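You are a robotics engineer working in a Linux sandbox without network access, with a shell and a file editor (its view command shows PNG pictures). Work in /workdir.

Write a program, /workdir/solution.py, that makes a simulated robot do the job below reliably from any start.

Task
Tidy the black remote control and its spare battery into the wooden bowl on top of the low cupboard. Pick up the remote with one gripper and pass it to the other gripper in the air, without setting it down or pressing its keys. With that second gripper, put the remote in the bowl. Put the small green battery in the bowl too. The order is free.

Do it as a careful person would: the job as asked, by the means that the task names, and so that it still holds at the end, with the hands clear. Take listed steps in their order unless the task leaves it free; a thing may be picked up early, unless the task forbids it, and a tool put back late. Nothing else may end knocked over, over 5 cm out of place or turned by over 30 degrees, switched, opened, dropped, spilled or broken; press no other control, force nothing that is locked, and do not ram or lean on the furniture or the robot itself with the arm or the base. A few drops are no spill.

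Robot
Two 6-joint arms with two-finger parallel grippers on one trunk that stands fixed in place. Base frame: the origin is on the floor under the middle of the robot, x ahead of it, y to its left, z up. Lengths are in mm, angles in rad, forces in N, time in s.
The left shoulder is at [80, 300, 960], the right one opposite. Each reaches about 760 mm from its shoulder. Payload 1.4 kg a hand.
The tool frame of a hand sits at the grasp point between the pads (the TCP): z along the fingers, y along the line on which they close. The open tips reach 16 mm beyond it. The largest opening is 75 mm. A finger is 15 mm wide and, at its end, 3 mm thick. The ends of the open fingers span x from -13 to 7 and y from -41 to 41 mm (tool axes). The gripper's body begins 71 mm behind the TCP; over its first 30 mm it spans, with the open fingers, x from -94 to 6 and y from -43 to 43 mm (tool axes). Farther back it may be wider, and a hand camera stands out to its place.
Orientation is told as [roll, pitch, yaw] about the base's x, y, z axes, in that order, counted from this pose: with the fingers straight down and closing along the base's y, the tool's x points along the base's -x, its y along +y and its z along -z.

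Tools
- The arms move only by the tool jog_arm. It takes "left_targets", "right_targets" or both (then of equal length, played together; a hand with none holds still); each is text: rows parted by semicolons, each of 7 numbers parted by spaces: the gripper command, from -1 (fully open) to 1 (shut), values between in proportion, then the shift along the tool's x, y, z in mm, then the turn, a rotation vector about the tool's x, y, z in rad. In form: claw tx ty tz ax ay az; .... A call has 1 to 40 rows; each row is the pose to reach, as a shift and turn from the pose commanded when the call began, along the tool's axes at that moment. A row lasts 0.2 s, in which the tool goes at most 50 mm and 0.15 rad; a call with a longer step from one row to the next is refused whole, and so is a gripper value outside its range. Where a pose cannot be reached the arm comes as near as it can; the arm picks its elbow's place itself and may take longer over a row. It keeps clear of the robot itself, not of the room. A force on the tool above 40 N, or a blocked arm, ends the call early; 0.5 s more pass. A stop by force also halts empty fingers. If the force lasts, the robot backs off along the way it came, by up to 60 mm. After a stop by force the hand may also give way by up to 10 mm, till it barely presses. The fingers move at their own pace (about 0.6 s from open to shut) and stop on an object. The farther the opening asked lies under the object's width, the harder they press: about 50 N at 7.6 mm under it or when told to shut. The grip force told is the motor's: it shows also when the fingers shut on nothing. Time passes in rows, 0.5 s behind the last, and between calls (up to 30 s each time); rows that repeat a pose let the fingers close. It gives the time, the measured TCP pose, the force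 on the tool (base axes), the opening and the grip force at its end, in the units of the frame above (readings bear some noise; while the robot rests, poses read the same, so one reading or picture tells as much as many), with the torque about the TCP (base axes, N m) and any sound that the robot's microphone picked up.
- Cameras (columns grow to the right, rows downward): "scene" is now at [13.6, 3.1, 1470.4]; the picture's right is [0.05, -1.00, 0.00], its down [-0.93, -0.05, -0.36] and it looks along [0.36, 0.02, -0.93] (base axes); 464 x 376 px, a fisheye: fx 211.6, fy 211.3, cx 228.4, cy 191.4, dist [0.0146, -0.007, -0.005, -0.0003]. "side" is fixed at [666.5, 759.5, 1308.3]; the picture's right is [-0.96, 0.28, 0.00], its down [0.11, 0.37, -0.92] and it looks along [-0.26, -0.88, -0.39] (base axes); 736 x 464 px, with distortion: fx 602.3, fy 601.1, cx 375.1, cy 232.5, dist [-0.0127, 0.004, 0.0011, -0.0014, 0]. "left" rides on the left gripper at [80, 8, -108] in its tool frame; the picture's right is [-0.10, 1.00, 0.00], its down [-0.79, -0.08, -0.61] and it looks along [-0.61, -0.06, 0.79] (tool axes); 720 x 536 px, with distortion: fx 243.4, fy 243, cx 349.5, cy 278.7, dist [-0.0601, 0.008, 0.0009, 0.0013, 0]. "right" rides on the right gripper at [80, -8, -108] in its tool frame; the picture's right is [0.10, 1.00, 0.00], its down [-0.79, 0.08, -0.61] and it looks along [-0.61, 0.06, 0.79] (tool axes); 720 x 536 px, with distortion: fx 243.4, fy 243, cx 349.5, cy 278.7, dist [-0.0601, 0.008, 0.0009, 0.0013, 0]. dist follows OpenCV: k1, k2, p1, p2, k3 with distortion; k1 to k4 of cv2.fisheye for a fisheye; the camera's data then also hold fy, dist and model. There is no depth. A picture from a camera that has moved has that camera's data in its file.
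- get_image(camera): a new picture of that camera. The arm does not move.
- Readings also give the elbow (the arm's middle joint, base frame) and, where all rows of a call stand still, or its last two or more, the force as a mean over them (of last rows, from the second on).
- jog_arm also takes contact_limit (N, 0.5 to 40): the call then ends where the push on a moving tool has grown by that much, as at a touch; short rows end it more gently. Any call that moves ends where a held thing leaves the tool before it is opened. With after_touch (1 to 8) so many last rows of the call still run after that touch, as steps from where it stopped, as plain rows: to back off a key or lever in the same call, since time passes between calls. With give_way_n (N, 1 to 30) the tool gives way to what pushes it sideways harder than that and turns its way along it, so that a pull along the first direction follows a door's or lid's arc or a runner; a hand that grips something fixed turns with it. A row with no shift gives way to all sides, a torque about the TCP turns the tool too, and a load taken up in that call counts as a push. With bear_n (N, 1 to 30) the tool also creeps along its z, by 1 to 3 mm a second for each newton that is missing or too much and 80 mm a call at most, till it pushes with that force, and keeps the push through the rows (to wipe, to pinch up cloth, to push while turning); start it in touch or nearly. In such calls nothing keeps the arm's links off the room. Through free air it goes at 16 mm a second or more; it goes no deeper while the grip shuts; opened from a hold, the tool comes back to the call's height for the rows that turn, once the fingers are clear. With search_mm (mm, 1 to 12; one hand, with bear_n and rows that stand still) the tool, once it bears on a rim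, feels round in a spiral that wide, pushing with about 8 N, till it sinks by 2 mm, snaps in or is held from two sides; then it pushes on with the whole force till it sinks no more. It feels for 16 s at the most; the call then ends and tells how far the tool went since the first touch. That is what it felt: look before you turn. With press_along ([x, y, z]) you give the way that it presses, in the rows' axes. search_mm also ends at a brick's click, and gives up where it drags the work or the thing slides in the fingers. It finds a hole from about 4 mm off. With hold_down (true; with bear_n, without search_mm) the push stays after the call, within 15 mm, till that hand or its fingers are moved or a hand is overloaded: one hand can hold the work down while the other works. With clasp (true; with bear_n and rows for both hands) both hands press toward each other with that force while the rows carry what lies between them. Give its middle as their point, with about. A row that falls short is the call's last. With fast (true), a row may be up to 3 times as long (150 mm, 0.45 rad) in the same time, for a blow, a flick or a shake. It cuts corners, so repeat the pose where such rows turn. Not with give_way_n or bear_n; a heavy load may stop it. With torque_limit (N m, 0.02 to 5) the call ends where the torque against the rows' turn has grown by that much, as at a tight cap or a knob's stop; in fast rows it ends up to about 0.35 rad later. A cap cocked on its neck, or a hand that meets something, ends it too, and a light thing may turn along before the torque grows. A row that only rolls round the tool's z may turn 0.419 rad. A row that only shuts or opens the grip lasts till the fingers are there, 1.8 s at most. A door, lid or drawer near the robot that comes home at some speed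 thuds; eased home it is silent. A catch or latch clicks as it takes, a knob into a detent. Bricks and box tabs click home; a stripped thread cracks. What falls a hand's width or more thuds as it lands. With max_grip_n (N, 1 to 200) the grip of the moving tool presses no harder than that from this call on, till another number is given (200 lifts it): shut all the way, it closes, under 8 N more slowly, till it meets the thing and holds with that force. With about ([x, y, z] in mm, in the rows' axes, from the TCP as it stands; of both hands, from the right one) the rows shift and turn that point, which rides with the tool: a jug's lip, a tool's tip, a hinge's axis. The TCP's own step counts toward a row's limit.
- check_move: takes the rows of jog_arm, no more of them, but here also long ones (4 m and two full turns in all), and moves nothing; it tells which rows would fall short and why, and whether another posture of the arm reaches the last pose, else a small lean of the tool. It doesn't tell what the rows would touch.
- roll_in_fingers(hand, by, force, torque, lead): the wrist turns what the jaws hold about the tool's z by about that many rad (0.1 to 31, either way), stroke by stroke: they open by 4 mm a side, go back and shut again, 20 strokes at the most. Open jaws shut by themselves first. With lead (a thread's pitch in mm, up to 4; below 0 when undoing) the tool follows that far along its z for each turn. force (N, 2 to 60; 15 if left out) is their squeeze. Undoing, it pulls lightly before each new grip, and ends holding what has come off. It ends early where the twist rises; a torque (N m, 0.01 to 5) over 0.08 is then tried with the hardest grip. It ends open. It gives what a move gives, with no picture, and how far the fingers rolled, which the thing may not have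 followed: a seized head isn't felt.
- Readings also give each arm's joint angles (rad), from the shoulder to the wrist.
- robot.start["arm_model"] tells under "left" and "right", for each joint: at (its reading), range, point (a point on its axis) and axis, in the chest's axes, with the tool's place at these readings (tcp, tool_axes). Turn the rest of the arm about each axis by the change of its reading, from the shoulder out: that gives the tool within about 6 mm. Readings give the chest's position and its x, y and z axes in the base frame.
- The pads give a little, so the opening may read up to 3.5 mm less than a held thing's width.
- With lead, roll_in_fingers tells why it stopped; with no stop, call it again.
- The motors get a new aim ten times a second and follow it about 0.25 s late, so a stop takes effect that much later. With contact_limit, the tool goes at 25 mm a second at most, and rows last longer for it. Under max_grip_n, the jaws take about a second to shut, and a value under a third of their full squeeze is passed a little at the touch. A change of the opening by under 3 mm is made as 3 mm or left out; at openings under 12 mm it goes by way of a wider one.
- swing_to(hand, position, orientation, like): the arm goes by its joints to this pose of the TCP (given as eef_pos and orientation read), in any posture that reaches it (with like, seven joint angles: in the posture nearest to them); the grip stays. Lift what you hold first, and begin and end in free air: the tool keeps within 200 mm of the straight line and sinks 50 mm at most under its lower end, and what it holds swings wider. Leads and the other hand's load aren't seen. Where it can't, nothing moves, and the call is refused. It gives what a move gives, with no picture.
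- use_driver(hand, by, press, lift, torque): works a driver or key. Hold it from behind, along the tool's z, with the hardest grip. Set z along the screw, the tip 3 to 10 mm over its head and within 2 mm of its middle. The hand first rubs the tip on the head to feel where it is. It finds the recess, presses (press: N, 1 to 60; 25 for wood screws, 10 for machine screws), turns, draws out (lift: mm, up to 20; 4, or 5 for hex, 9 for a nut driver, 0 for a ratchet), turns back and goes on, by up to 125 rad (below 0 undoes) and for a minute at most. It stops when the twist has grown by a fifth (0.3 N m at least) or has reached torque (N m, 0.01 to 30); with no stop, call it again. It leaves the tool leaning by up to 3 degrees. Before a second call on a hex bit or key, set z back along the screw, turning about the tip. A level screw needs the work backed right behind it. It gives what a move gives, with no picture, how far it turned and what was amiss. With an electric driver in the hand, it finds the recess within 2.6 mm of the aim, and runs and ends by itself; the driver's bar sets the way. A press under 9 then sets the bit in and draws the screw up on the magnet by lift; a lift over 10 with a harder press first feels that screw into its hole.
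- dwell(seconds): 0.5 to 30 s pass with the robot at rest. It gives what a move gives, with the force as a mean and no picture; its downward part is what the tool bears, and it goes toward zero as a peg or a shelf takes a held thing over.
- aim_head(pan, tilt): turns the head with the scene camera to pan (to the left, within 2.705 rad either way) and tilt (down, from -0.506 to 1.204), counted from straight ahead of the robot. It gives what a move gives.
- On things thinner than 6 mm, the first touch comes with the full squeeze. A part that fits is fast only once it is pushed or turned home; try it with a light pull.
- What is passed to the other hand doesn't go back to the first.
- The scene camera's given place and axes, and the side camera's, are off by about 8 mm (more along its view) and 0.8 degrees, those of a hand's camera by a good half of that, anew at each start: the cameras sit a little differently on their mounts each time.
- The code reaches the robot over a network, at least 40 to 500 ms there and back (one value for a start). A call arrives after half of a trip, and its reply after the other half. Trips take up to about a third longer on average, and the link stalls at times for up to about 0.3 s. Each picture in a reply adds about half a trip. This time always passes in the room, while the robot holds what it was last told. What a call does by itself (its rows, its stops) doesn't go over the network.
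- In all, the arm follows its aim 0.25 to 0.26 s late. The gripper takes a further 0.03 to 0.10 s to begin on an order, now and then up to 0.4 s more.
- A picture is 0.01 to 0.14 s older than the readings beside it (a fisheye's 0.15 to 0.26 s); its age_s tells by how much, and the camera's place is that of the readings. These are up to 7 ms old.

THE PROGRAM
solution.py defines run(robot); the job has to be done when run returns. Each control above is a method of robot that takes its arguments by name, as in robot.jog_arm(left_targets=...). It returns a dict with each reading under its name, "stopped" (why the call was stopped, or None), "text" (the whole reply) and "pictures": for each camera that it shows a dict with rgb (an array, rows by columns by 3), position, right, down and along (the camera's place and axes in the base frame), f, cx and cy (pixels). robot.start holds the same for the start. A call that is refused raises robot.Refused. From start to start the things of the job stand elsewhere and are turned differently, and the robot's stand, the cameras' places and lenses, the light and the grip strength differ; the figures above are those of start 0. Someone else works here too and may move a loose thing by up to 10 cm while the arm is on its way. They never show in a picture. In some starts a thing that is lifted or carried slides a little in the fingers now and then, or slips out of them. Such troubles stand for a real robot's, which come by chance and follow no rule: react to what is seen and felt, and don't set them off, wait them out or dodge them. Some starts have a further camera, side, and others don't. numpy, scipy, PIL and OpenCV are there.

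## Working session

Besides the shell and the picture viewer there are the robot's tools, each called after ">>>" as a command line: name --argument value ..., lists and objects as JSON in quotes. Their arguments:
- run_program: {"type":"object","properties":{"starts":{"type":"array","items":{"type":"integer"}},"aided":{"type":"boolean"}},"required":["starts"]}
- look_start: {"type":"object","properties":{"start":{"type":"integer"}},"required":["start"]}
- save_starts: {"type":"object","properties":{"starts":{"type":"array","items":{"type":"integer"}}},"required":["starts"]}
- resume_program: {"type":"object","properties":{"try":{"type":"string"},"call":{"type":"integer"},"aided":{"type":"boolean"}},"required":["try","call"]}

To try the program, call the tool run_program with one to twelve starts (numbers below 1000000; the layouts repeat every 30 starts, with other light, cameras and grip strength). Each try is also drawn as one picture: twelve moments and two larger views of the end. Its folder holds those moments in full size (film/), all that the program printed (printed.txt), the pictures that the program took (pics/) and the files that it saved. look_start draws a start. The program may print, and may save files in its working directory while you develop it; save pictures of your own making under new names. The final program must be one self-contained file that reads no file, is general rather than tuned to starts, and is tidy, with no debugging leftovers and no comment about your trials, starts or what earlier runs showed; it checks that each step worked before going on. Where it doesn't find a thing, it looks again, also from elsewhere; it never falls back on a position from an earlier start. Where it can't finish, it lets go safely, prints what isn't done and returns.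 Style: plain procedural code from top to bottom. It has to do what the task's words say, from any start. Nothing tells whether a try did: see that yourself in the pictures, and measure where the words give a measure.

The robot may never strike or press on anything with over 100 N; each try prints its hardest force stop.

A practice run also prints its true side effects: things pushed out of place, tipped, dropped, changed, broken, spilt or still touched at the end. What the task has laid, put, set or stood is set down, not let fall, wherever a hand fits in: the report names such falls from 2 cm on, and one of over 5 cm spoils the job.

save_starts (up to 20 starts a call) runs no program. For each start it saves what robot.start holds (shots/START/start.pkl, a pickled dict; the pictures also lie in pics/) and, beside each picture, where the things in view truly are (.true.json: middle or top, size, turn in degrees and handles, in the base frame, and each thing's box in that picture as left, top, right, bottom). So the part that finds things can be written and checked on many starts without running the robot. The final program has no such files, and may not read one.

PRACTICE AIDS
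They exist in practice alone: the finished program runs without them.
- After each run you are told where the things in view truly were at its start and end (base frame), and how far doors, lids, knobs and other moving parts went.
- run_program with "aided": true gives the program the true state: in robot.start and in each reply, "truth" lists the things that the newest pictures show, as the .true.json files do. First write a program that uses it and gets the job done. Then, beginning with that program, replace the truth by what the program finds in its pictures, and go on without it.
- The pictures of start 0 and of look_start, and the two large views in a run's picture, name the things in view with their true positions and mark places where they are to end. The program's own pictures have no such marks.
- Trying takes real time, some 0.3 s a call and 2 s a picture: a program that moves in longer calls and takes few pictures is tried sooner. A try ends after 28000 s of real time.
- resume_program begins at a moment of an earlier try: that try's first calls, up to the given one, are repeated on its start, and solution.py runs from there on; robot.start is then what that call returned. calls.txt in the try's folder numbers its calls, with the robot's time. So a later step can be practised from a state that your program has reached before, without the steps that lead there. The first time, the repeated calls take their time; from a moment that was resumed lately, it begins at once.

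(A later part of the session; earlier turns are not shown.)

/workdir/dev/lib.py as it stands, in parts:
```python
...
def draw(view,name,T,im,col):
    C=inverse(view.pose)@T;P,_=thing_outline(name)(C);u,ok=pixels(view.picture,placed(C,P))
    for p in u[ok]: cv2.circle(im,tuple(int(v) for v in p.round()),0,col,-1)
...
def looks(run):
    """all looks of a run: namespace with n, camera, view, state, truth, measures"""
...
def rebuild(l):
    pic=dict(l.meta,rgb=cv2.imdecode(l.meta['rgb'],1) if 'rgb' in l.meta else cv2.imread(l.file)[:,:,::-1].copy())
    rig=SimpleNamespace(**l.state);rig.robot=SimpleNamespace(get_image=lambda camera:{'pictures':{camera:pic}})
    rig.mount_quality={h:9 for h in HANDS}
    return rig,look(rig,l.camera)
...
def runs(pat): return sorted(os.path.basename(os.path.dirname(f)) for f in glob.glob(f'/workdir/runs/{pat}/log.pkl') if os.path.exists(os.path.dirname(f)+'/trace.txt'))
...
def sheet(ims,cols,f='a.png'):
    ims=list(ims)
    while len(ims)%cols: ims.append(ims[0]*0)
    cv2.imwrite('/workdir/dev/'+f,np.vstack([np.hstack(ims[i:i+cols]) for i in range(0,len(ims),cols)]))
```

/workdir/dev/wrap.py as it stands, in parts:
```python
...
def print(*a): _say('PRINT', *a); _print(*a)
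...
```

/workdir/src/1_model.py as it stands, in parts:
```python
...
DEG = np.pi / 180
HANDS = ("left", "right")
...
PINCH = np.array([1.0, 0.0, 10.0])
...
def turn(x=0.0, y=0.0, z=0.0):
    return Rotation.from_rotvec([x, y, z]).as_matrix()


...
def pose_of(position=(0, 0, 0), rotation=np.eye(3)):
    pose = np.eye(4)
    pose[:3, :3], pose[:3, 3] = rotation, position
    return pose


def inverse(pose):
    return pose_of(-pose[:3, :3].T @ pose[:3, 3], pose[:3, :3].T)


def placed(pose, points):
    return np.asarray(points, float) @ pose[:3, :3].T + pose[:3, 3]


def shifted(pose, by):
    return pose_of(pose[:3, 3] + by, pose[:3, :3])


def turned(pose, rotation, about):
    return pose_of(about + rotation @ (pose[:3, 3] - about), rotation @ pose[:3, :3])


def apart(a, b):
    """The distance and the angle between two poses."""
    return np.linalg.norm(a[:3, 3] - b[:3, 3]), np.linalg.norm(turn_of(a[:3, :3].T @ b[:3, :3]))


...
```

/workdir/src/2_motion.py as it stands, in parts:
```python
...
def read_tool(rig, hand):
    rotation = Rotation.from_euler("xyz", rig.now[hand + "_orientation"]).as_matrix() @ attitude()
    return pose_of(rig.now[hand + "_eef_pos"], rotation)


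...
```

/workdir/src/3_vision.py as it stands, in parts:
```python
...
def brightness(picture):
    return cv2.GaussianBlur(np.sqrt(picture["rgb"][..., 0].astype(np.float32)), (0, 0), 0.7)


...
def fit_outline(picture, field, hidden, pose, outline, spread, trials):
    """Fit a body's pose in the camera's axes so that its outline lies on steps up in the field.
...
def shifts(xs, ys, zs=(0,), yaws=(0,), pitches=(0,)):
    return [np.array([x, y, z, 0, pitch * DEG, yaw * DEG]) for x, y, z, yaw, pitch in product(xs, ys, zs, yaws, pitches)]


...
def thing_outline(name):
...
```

View /workdir/runs/015_start95/film.png

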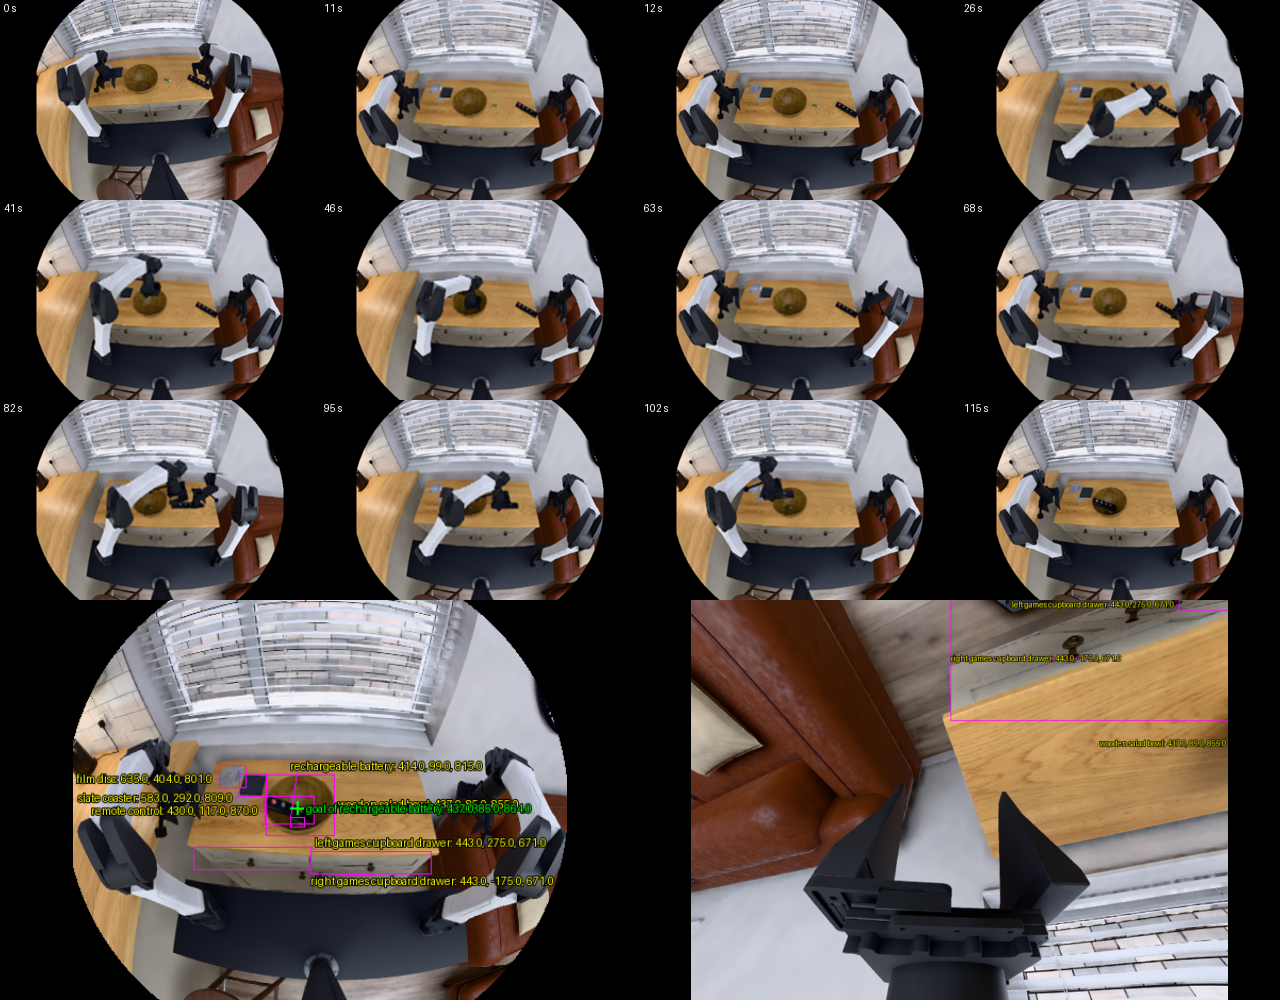

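```bash
cd /workdir/dev && cat > t43.py <<'E'
from lib import *
ims=[]
for run in runs('01[35]*'):
    for l in looks(run):
        rig=SimpleNamespace(**l.state)
        if l.camera in HANDS and rig.held[l.camera]=='remote' and l.measures and l.measures[0][0]=='remote':
            _,g,p,f,_=l.measures[0]; t=l.truth['remote']; c=np.array(t['centre'])
            tool=read_tool(rig,l.camera)
            eg=(g[:3,3]-c)@g[:3,:3]; ep=(p[:3,3]-c)@p[:3,:3]
            print(run,l.n,l.camera,'prior err',eg,'fit err',ep,'found %.2f'%f,'pitch prior %.0f fit %.0f true %s'%(np.degrees(np.arcsin(g[2,0])),np.degrees(np.arcsin(p[2,0])),t['tilt']))
            if run=='015_start95' and l.camera=='left':
                rig,v=rebuild(l); im=v.picture['rgb'][:,:,::-1].copy(); im=(255*(im/255)**0.6).astype(np.uint8)
                draw(v,'remote',g,im,(0,255,0)); draw(v,'remote',p,im,(255,0,255))
                ims.append(cv2.resize(im[100:450,170:530],(600,583)))
sheet(ims,2)
E
python t43.py
```

```text
013_start2 65 right prior err [-10.4  -3.6  47.4] fit err [-2.  -1.1 52.5] found 0.53 pitch prior 1 fit 17 true 0
013_start2 88 right prior err [ 1.9  3.8 -3.8] fit err [ 2.7  3.3 -7.9] found 0.90 pitch prior -2 fit -3 true 0
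013_start2 101 left prior err [ -6.   -7.  -13.9] fit err [  8.1 -13.7 -14.2] found 0.38 pitch prior 8 fit 24 true 6
013_start34 44 right prior err [ 9.8 -0.9  7.9] fit err [10.1 -0.6  0.5] found 0.91 pitch prior 3 fit -1 true 2
013_start34 57 left prior err [-3.8 -6.8  5.8] fit err [-11.9  -0.9  -3. ] found 0.88 pitch prior 5 fit 6 true 8
013_start34 59 left prior err [-8.7  4.9 -9.1] fit err [ -1.7   4.3 -10.4] found 0.82 pitch prior 5 fit 10 true 6
013_start42 44 right prior err [11.4 -2.4  4.4] fit err [ 9.2 -0.5 -0.4] found 1.00 pitch prior 1 fit -1 true 2
013_start42 57 left prior err [-4.   4.8 -7.2] fit err [-3.5  4.2 -4. ] found 0.87 pitch prior 4 fit 2 true 7
013_start48 44 right prior err [-7.2 -4.4  2.8] fit err [-5.7 -2.8 -1.4] found 1.00 pitch prior -1 fit 0 true 1
013_start48 58 left prior err [ 8.3  2.4 -2.8] fit err [23.2 -3.1 -5.6] found 0.87 pitch prior -6 fit -1 true 7
013_start48 60 left prior err [22.1 -8.8 -4.3] fit err [ 23.3 -10.7  -1.4] found 0.34 pitch prior -4 fit -0 true 11
013_start49 44 right prior err [ 9.2 -1.3  2.3] fit err [ 9.4 -0.2 -2.4] found 0.88 pitch prior 1 fit -0 true 1
013_start49 57 left prior err [-8.6 -2.9 -5.3] fit err [-4.2 -3.4 -7.6] found 0.67 pitch prior 5 fit 21 true 6
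013_start49 59 left prior err [ -0.2  -2.5 -10.6] fit err [-3.5 -2.1 -7.1] found 0.74 pitch prior 9 fit 3 true 8
013_start49 61 left prior err [-9.6  0.  -2.4] fit err [-11.   -0.3  -3.5] found 0.82 pitch prior 4 fit -4 true 6
013_start49 63 left prior err [-6.8 -4.1 -6.9] fit err [-6.1 -3.4 -1.4] found 0.57 pitch prior 7 fit 3 true 5
013_start52 60 right prior err [ 7.  -1.1  3.2] fit err [ 4.6 -0.4 -1.1] found 0.96 pitch prior 1 fit -1 true 1
013_start52 73 left prior err [-8.4 -2.8 -4.6] fit err [-10.3  -1.4  -2.4] found 0.84 pitch prior 7 fit 6 true 8
013_start53 44 right prior err [ 6.8 -2.   9.6] fit err [ 5.1 -2.9  5. ] found 1.00 pitch prior 2 fit 0 true 1
013_start53 57 left prior err [ -8.8   2.  -11.3] fit err [-6.5  1.  -9.8] found 0.88 pitch prior 6 fit 8 true 6
013_start54 44 right prior err [15.4 -0.  12.3] fit err [ 5.7  0.8 13.8] found 0.87 pitch prior -2 fit 3 true 2
013_start54 57 left prior err [-6.5 -2.9 -8.9] fit err [-1.7 -4.2 -3.8] found 0.81 pitch prior 7 fit 8 true 5
013_start55 44 right prior err [ -3.  -10.1   7.7] fit err [-0.3 -9.8  3.8] found 0.77 pitch prior -1 fit 0 true 2
013_start55 57 left prior err [ 4.7 -0.7 -4.4] fit err [ 6.5 -0.2 -5.3] found 0.84 pitch prior -5 fit -6 true 4
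013_start58 47 right prior err [ 6.3  1.2 -1.3] fit err [ 6.   3.2 -6.9] found 0.93 pitch prior -1 fit -3 true 0
013_start58 60 left prior err [-11.4   3.9   1.6] fit err [ 5.7  4.8 -2. ] found 0.57 pitch prior 7 fit 25 true 12
013_start58 62 left prior err [6.  2.5 1.2] fit err [-9.7  7.1 -1. ] found 0.85 pitch prior 13 fit 1 true 2
013_start58 64 left prior err [-11.3   7.5  -2.6] fit err [-11.8   7.7  -3.1] found 0.79 pitch prior 7 fit 7 true 5
015_start101 44 right prior err [ 7.5 -3.4  6.1] fit err [ 5.9 -2.   1.6] found 1.00 pitch prior 2 fit 0 true 1
015_start101 57 left prior err [ -7.1  -1.4 -10.5] fit err [-7.  -1.6 -8.9] found 1.00 pitch prior 4 fit 5 true 3
015_start103 89 right prior err [10.9 -2.   5. ] fit err [11.1 -0.3  2.9] found 0.80 pitch prior 3 fit 4 true 1
015_start103 102 left prior err [-11.3   3.1  -2. ] fit err [22.7  3.2 -4.3] found 0.51 pitch prior 7 fit 26 true 9
015_start103 104 left prior err [21.9  4.6 -3.8] fit err [ 5.1  4.9 -3.7] found 0.69 pitch prior 16 fit 15 true 2
015_start103 106 left prior err [ 5.7  4.2 -3.4] fit err [-10.9   4.2  -6.2] found 0.76 pitch prior 13 fit 0 true 3
015_start103 108 left prior err [-12.    1.   -8.2] fit err [-11.9   2.1  -0.9] found 0.87 pitch prior 7 fit 1 true 6
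015_start104 59 right prior err [ 6.4 -2.4 -3.5] fit err [  4.4  -2.6 -10.6] found 0.79 pitch prior -1 fit -5 true 1
015_start104 72 left prior err [-8.  -1.1  0.1] fit err [-16.4   2.5  -2.6] found 0.43 pitch prior 5 fit 9 true 8
015_start105 59 right prior err [ 6.2 -0.5  0.5] fit err [ 6.7  0.  -3.8] found 0.87 pitch prior 0 fit -1 true 0
015_start105 72 left prior err [-4.7 -0.4 -0.5] fit err [-2.2  3.8  0.9] found 0.73 pitch prior 7 fit 20 true 16
015_start105 74 left prior err [-3.6  3.9 -0.3] fit err [-10.7   0.5   2.5] found 0.61 pitch prior 8 fit -4 true 5
015_start105 76 left prior err [-10.8   0.2   5. ] fit err [-8.1  0.1 -0.2] found 0.85 pitch prior 6 fit 20 true 16
015_start105 78 left prior err [-9.4  0.2 -2.6] fit err [-14.3  -1.4  -2.5] found 0.62 pitch prior 13 fit 1 true 7
015_start105 80 left prior err [-18.4  -2.9  -1.2] fit err [-19.5  -2.6  -2.6] found 0.51 pitch prior 6 fit 6 true 11
015_start106 44 right prior err [10.4 -6.8  0.5] fit err [ 7.  -3.1 -6. ] found 0.99 pitch prior 1 fit 4 true 0
015_start90 57 right prior err [11.8  7.  13.8] fit err [10.   6.5 11.3] found 1.00 pitch prior 1 fit 2 true 2
015_start90 70 left prior err [-6.  -0.4  0.4] fit err [-3.9  0.6 -1.8] found 0.89 pitch prior 6 fit 9 true 9
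015_start91 44 right prior err [13.6  1.   7.3] fit err [7.  1.4 3. ] found 0.94 pitch prior 1 fit -2 true 2
015_start91 57 left prior err [-12.5  -1.6  -5.6] fit err [-4.8  0.4 -6.9] found 0.67 pitch prior 5 fit 7 true 4
015_start93 44 right prior err [-13.8  -0.7   3.6] fit err [-14.7  -0.8  -0.7] found 0.99 pitch prior -1 fit 0 true 2
015_start93 67 right prior err [ 6.8 -1.2 -2.5] fit err [ 9.   0.1 -7. ] found 0.91 pitch prior -1 fit -2 true 1
015_start93 90 right prior err [ 7.2 -1.6 -2.4] fit err [ 6.6 -1.6 -6.3] found 0.88 pitch prior -1 fit -2 true 1
015_start93 104 left prior err [-9.4  0.3 -5.7] fit err [-11.6   0.3  -5.8] found 0.93 pitch prior 5 fit 10 true 12
015_start95 44 right prior err [ 9.5 -1.5  1.8] fit err [ 8.7  0.5 -3.5] found 0.99 pitch prior 1 fit -1 true 1
015_start95 57 left prior err [-10.6  -0.5  -5.8] fit err [-37.7   2.  -12. ] found 0.93 pitch prior 4 fit 4 true 6
015_start95 59 left prior err [-37.2   2.  -13. ] fit err [-29.1   0.2  -8.2] found 0.99 pitch prior 8 fit 10 true 11
015_start96 45 right prior err [13.6  1.8 15.3] fit err [ 7.9 -7.5 11.2] found 0.71 pitch prior 4 fit 2 true 1
015_start96 58 left prior err [-5.2 -1.2 -6.8] fit err [ -7.6   1.5 -12.5] found 0.79 pitch prior 7 fit 11 true 3
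015_start97 44 right prior err [-12.8   0.8  -1.4] fit err [-12.    2.6  -7.6] found 0.94 pitch prior 1 fit 3 true 1
015_start97 57 left prior err [  7.2   2.  -14.4] fit err [ 14.    3.1 -17.9] found 0.55 pitch prior -7 fit -11 true 3
015_start98 44 right prior err [-10.3  -5.4   5.7] fit err [-5.4 -4.  -0.1] found 0.98 pitch prior -1 fit 1 true 2
015_start98 58 left prior err [12.2  1.4 -6.1] fit err [ 13.    4.5 -13. ] found 0.79 pitch prior -6 fit -13 true 6
015_start98 60 left prior err [ 11.8   3.9 -11.7] fit err [ 11.6   4.6 -11. ] found 0.71 pitch prior -8 fit -7 true 2
```

View /workdir/dev/a.png

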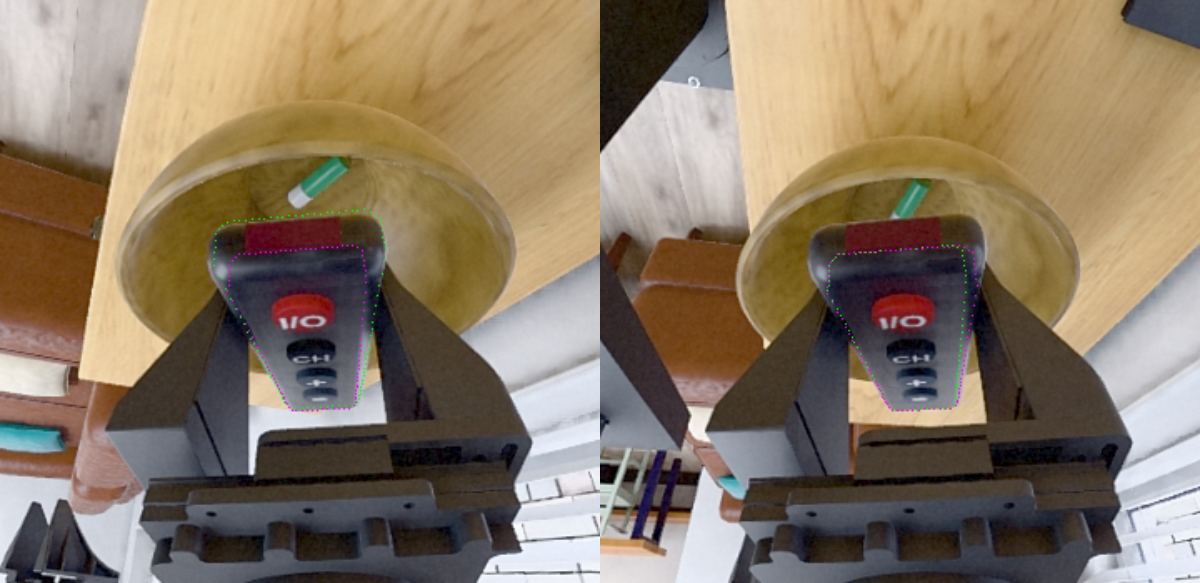

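```bash
cd /workdir/dev && cat > t44.py <<'E'
from lib import *
ims=[]
for run in runs('01[235]*'):
    for l in looks(run):
        rig=SimpleNamespace(**l.state)
        if l.camera=='left' and rig.held[l.camera]=='remote' and l.measures and l.measures[0][0]=='remote':
            rig,v=rebuild(l)
            R,G,B=cv2.split(cv2.GaussianBlur(v.picture['rgb'].astype(np.float32),(0,0),0.7))
            y=(G-B)/(G+B+20)
            f=np.maximum(np.sqrt(G),4+24*y)
            a=v.picture['rgb'][190:370,260:440,::-1]
            g=lambda f: np.repeat(np.clip(f[190:370,260:440]*16,0,255).astype(np.uint8)[...,None],3,2)
            ims+= [a,g(np.sqrt(R)),g(f)]
            break
print(len(ims)//3)
sheet(ims[:72],9)
E
python t44.py
```

```text
32
```

View /workdir/dev/a.png

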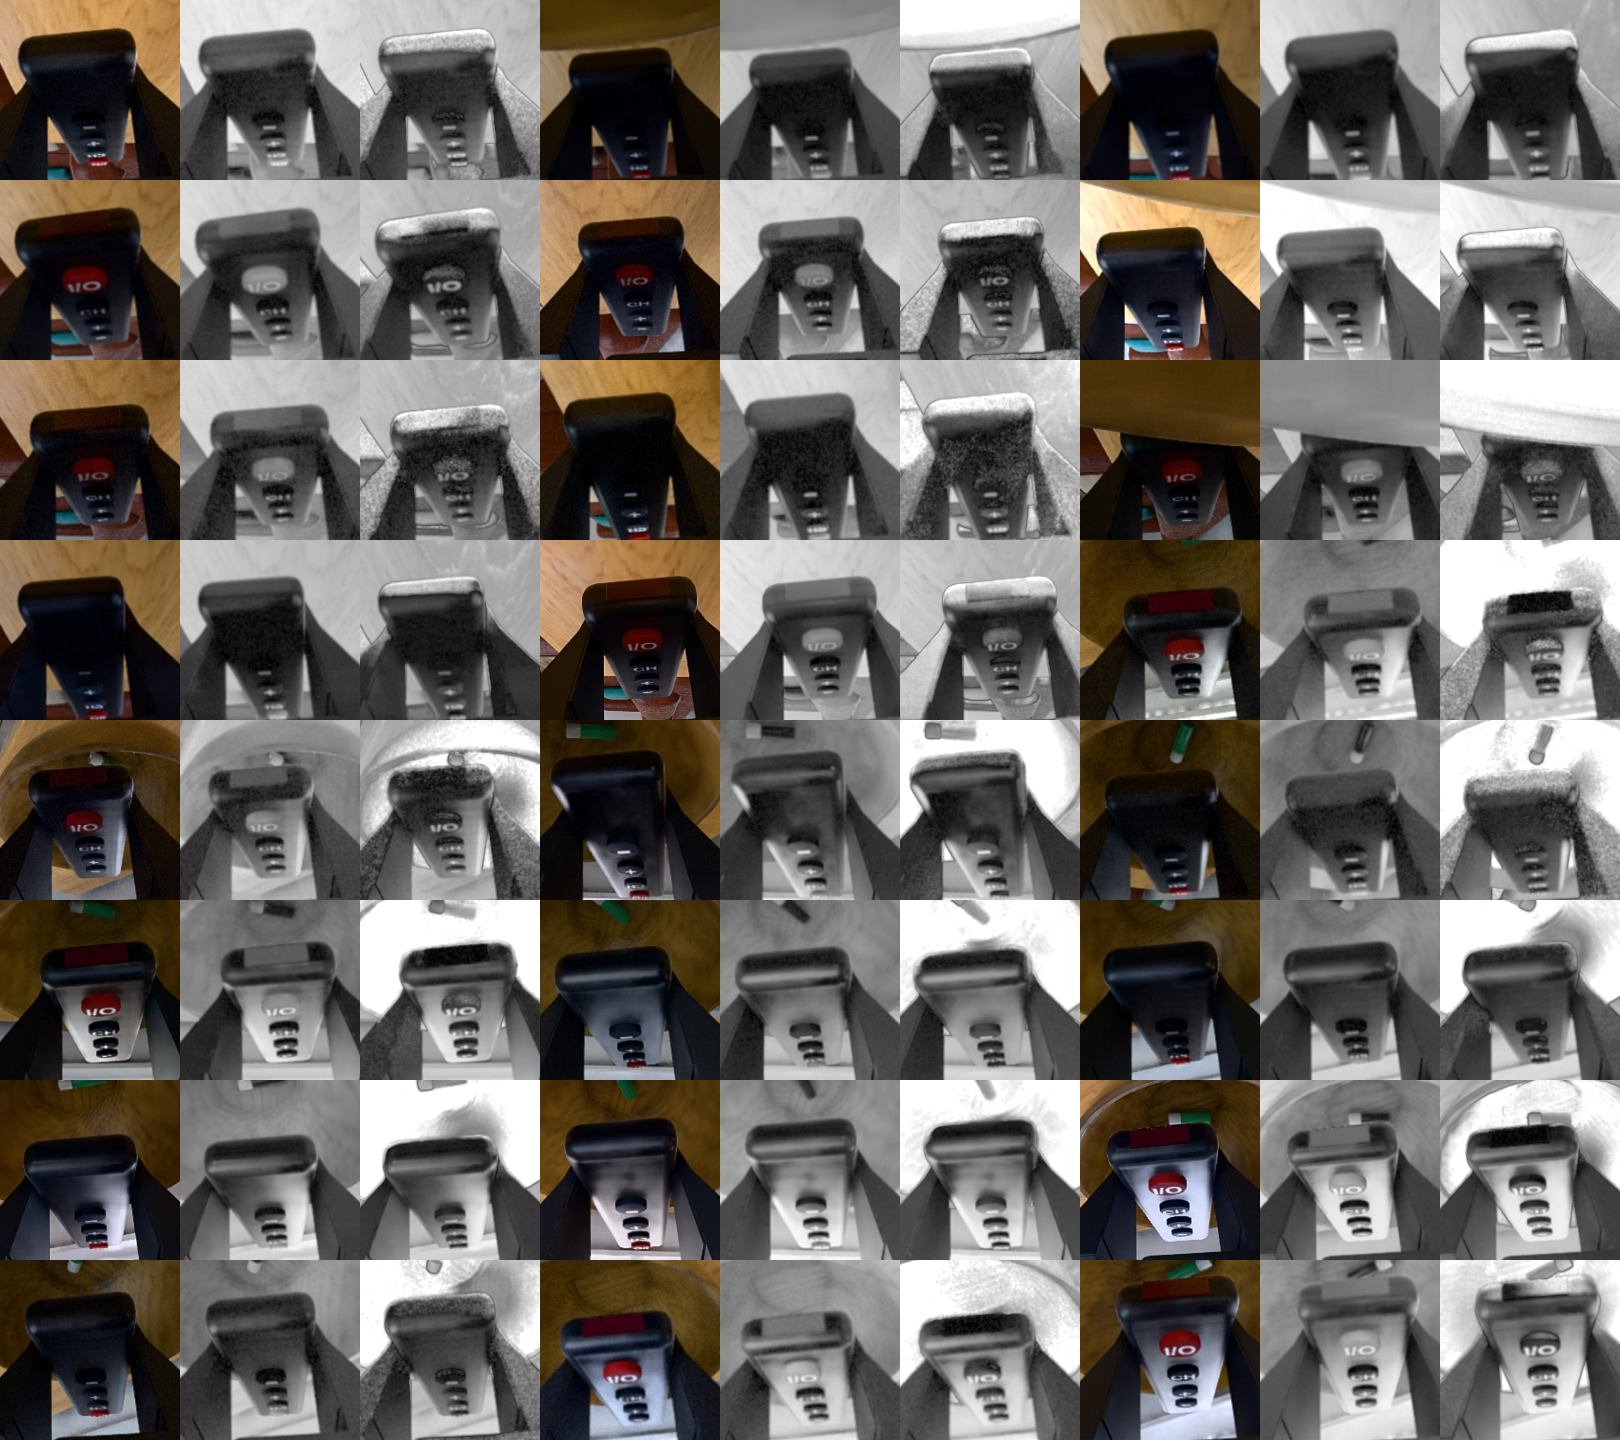

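```bash
cd /workdir/dev && cat > t45.py <<'E'
from lib import *
import lib
cases=[]
for run in runs('01[1235]*'):
    first=True
    for l in looks(run):
        rig=SimpleNamespace(**l.state)
        if l.camera in HANDS and rig.held[l.camera]=='remote' and l.measures and l.measures[0][0]=='remote':
            if l.camera=='left':
                if not first: continue
                first=False
            rig,v=rebuild(l); cases.append((l,rig,v))
def chans(p): return cv2.split(cv2.GaussianBlur(p['rgb'].astype(np.float32),(0,0),0.7))
def f0(p): return brightness(p)
def f1(p):
    R,G,B=chans(p); return 1.6*np.sqrt(np.maximum(G-B,0)+4)
def f2(p):
    R,G,B=chans(p); return 1.2*np.sqrt(np.maximum(G-B,0)+4)+0.5*np.sqrt(G)
def f3(p):
    R,G,B=chans(p); return np.sqrt(G+2*np.maximum(G-B,0))
def gauge(l,rig,v,f,spread,pivot):
    hand=l.camera; tool=read_tool(rig,hand); g=l.measures[0][1]
    off=pose_of(placed(inverse(g)@tool,PINCH)*[1,0,1]) if pivot else np.eye(4)
    base=thing_outline('remote')
    def outline(pose):
        a,b=base(pose@inverse(off)); return a-off[:3,3],b-off[:3,3]
    sp=np.array(spread,float)*[1,1,1,DEG,DEG,DEG]
    tr=shifts(range(-16,17,4),(-2,0,2),(-4,0,4),(0,),range(-20,21,4))
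    pose,found=fit_outline(v.picture,f(v.picture),v.hidden,inverse(v.pose)@g@off,outline,sp,tr)
    p=v.pose@pose@inverse(off); s=-np.sign(off[0,3]) if pivot else -np.sign(placed(inverse(g)@tool,PINCH)[0])
    d=inverse(g)@p
    dp=(np.degrees(np.arcsin(-s*p[2,0])),np.degrees(np.arcsin(-s*g[2,0])),l.truth['remote']['tilt'])
    return s*d[0,3],dp,found,p
if __name__=='__main__':
  for name,f in (('red',f0),('chroma',f1),('mix',f2),('g3',f3)):
    for pivot,spread in ((0,(10,2,6,2,10,2)),(1,(6,2,4,2,8,2))):
        for hand in HANDS:
            r=[gauge(*c,f,spread,pivot) for c in cases if c[0].camera==hand]
            al=np.array([x[0] for x in r]); dp=np.array([abs(x[1][0])-x[1][2] for x in r]); fo=np.array([x[2] for x in r]); d0=np.array([abs(x[1][1])-x[1][2] for x in r])
            print(name,pivot,hand,len(r),'along mean %.1f sd %.1f max %.0f'%(al.mean(),al.std(),abs(al).max()),'pitch err mean %.1f sd %.1f max %.0f (prior %.1f sd %.1f)'%(dp.mean(),dp.std(),abs(dp).max(),d0.mean(),d0.std()),'found',np.percentile(fo,[0,10,50])*100)
E
python t45.py
```

```text
red 0 left 38 along mean -0.1 sd 8.8 max 34 pitch err mean 1.6 sd 5.5 max 18 (prior -1.1 sd 3.0) found [48.9 63.4 91.6]
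red 0 right 43 along mean -0.6 sd 3.5 max 11 pitch err mean 1.3 sd 4.6 max 24 (prior 0.3 sd 1.2) found [35.  80.7 93.8]
red 1 left 38 along mean 2.0 sd 7.5 max 27 pitch err mean 0.6 sd 4.8 max 13 (prior -1.1 sd 3.0) found [46.8 66.5 91.5]
red 1 right 43 along mean 0.4 sd 10.1 max 54 pitch err mean 1.8 sd 3.7 max 14 (prior 0.3 sd 1.2) found [46.8 66.5 93.9]
chroma 0 left 38 along mean -0.1 sd 4.3 max 17 pitch err mean -1.0 sd 3.0 max 10 (prior -1.1 sd 3.0) found [42.5 47.6 80.4]
chroma 0 right 43 along mean 0.4 sd 4.2 max 16 pitch err mean 1.1 sd 3.6 max 17 (prior 0.3 sd 1.2) found [44.8 51.  78.5]
chroma 1 left 38 along mean -0.6 sd 2.9 max 10 pitch err mean -1.4 sd 2.8 max 9 (prior -1.1 sd 3.0) found [37.8 45.4 79.2]
chroma 1 right 43 along mean 0.6 sd 6.3 max 32 pitch err mean 2.0 sd 4.6 max 19 (prior 0.3 sd 1.2) found [ 4.5 51.5 74. ]
mix 0 left 38 along mean -0.9 sd 7.0 max 26 pitch err mean 0.3 sd 3.9 max 10 (prior -1.1 sd 3.0) found [56.4 65.4 87. ]
mix 0 right 43 along mean -0.0 sd 4.5 max 17 pitch err mean 1.0 sd 3.9 max 19 (prior 0.3 sd 1.2) found [40.  77.3 92.6]
mix 1 left 38 along mean 0.1 sd 5.7 max 25 pitch err mean 0.0 sd 4.7 max 14 (prior -1.1 sd 3.0) found [52.1 66.6 85.8]
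mix 1 right 43 along mean 1.5 sd 12.1 max 67 pitch err mean 1.3 sd 3.6 max 14 (prior 0.3 sd 1.2) found [47.  75.6 92.5]
g3 0 left 38 along mean 0.4 sd 7.3 max 26 pitch err mean 0.6 sd 4.4 max 12 (prior -1.1 sd 3.0) found [59.7 73.7 88.8]
g3 0 right 43 along mean -0.1 sd 4.3 max 14 pitch err mean 1.3 sd 4.5 max 24 (prior 0.3 sd 1.2) found [46.  79.9 93.6]
g3 1 left 38 along mean 0.4 sd 5.6 max 25 pitch err mean 0.4 sd 4.6 max 11 (prior -1.1 sd 3.0) found [61.4 68.7 89.1]
g3 1 right 43 along mean -0.3 sd 13.0 max 61 pitch err mean 2.1 sd 4.4 max 15 (prior 0.3 sd 1.2) found [39.  60.1 92.7]
```

```bash
cd /workdir/dev && cat > t46.py <<'E'
from t45 import *
rng=np.random.default_rng(0)
for name,f in (('red',f0),('chroma',f1)):
  for pivot,spread in ((0,(10,2,6,2,10,2)),(0,(7,2,6,2,7,2)),(1,(6,2,4,2,8,2))):
    for hand in HANDS:
        out=[]
        for k,(l,rig,v) in enumerate(cases):
            if l.camera!=hand: continue
            g=l.measures[0][1]; tool=read_tool(rig,hand); pin=placed(tool,PINCH)
            rng=np.random.default_rng(k)
            g2=shifted(turned(g,turn(*(tool[:3,1]*rng.choice([-12,12])*DEG)),pin),g[:3,0]*rng.choice([-14,14]))
            l2=SimpleNamespace(camera=hand,measures=[(0,g2)],truth=l.truth)
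            r=gauge(l2,rig,v,f,spread,pivot); p=r[3] if r[2]>0.5 else g2
            d=inverse(g)@p; out.append((abs(d[0,3]),abs(d[2,3]),apart(g,p)[1]/DEG,r[2]>0.5))
        out=np.array(out,float); print(name,pivot,spread[0],hand,'median',np.median(out,0),'p90',np.percentile(out,90,axis=0),'accepted %.2f'%out[:,3].mean())
E
python t46.py
```

```text
red 0 10 left median [2.4 5.7 6.1 1. ] p90 [13.3 13.6 12.1  1. ] accepted 0.95
red 0 10 right median [ 3.6 14.  10.4  1. ] p90 [12.6 18.4 14.3  1. ] accepted 0.88
red 0 7 left median [2.4 5.9 5.2 1. ] p90 [12.7 13.5 12.1  1. ] accepted 0.97
red 0 7 right median [ 4.3 14.1 10.8  1. ] p90 [12.4 18.3 14.4  1. ] accepted 0.88
red 1 6 left median [2.2 3.9 3.6 1. ] p90 [11.  17.6 13.7  1. ] accepted 0.97
red 1 6 right median [4.3 5.9 3.4 1. ] p90 [37.9 14.1 11.8  1. ] accepted 0.95
chroma 0 10 left median [2.4 5.1 4.1 1. ] p90 [16.2 11.7 12.   1. ] accepted 0.79
chroma 0 10 right median [4.3 4.9 5.1 1. ] p90 [15.6 15.9 14.2  1. ] accepted 0.79
chroma 0 7 left median [2.4 5.4 3.8 1. ] p90 [15.9 11.5 12.   1. ] accepted 0.79
chroma 0 7 right median [4.3 4.9 5.1 1. ] p90 [15.6 16.  13.3  1. ] accepted 0.77
chroma 1 6 left median [2.1 5.  2.8 1. ] p90 [14.  11.4 12.   1. ] accepted 0.76
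chroma 1 6 right median [3.4 4.3 2.8 1. ] p90 [15.5 14.1 12.   1. ] accepted 0.84
```

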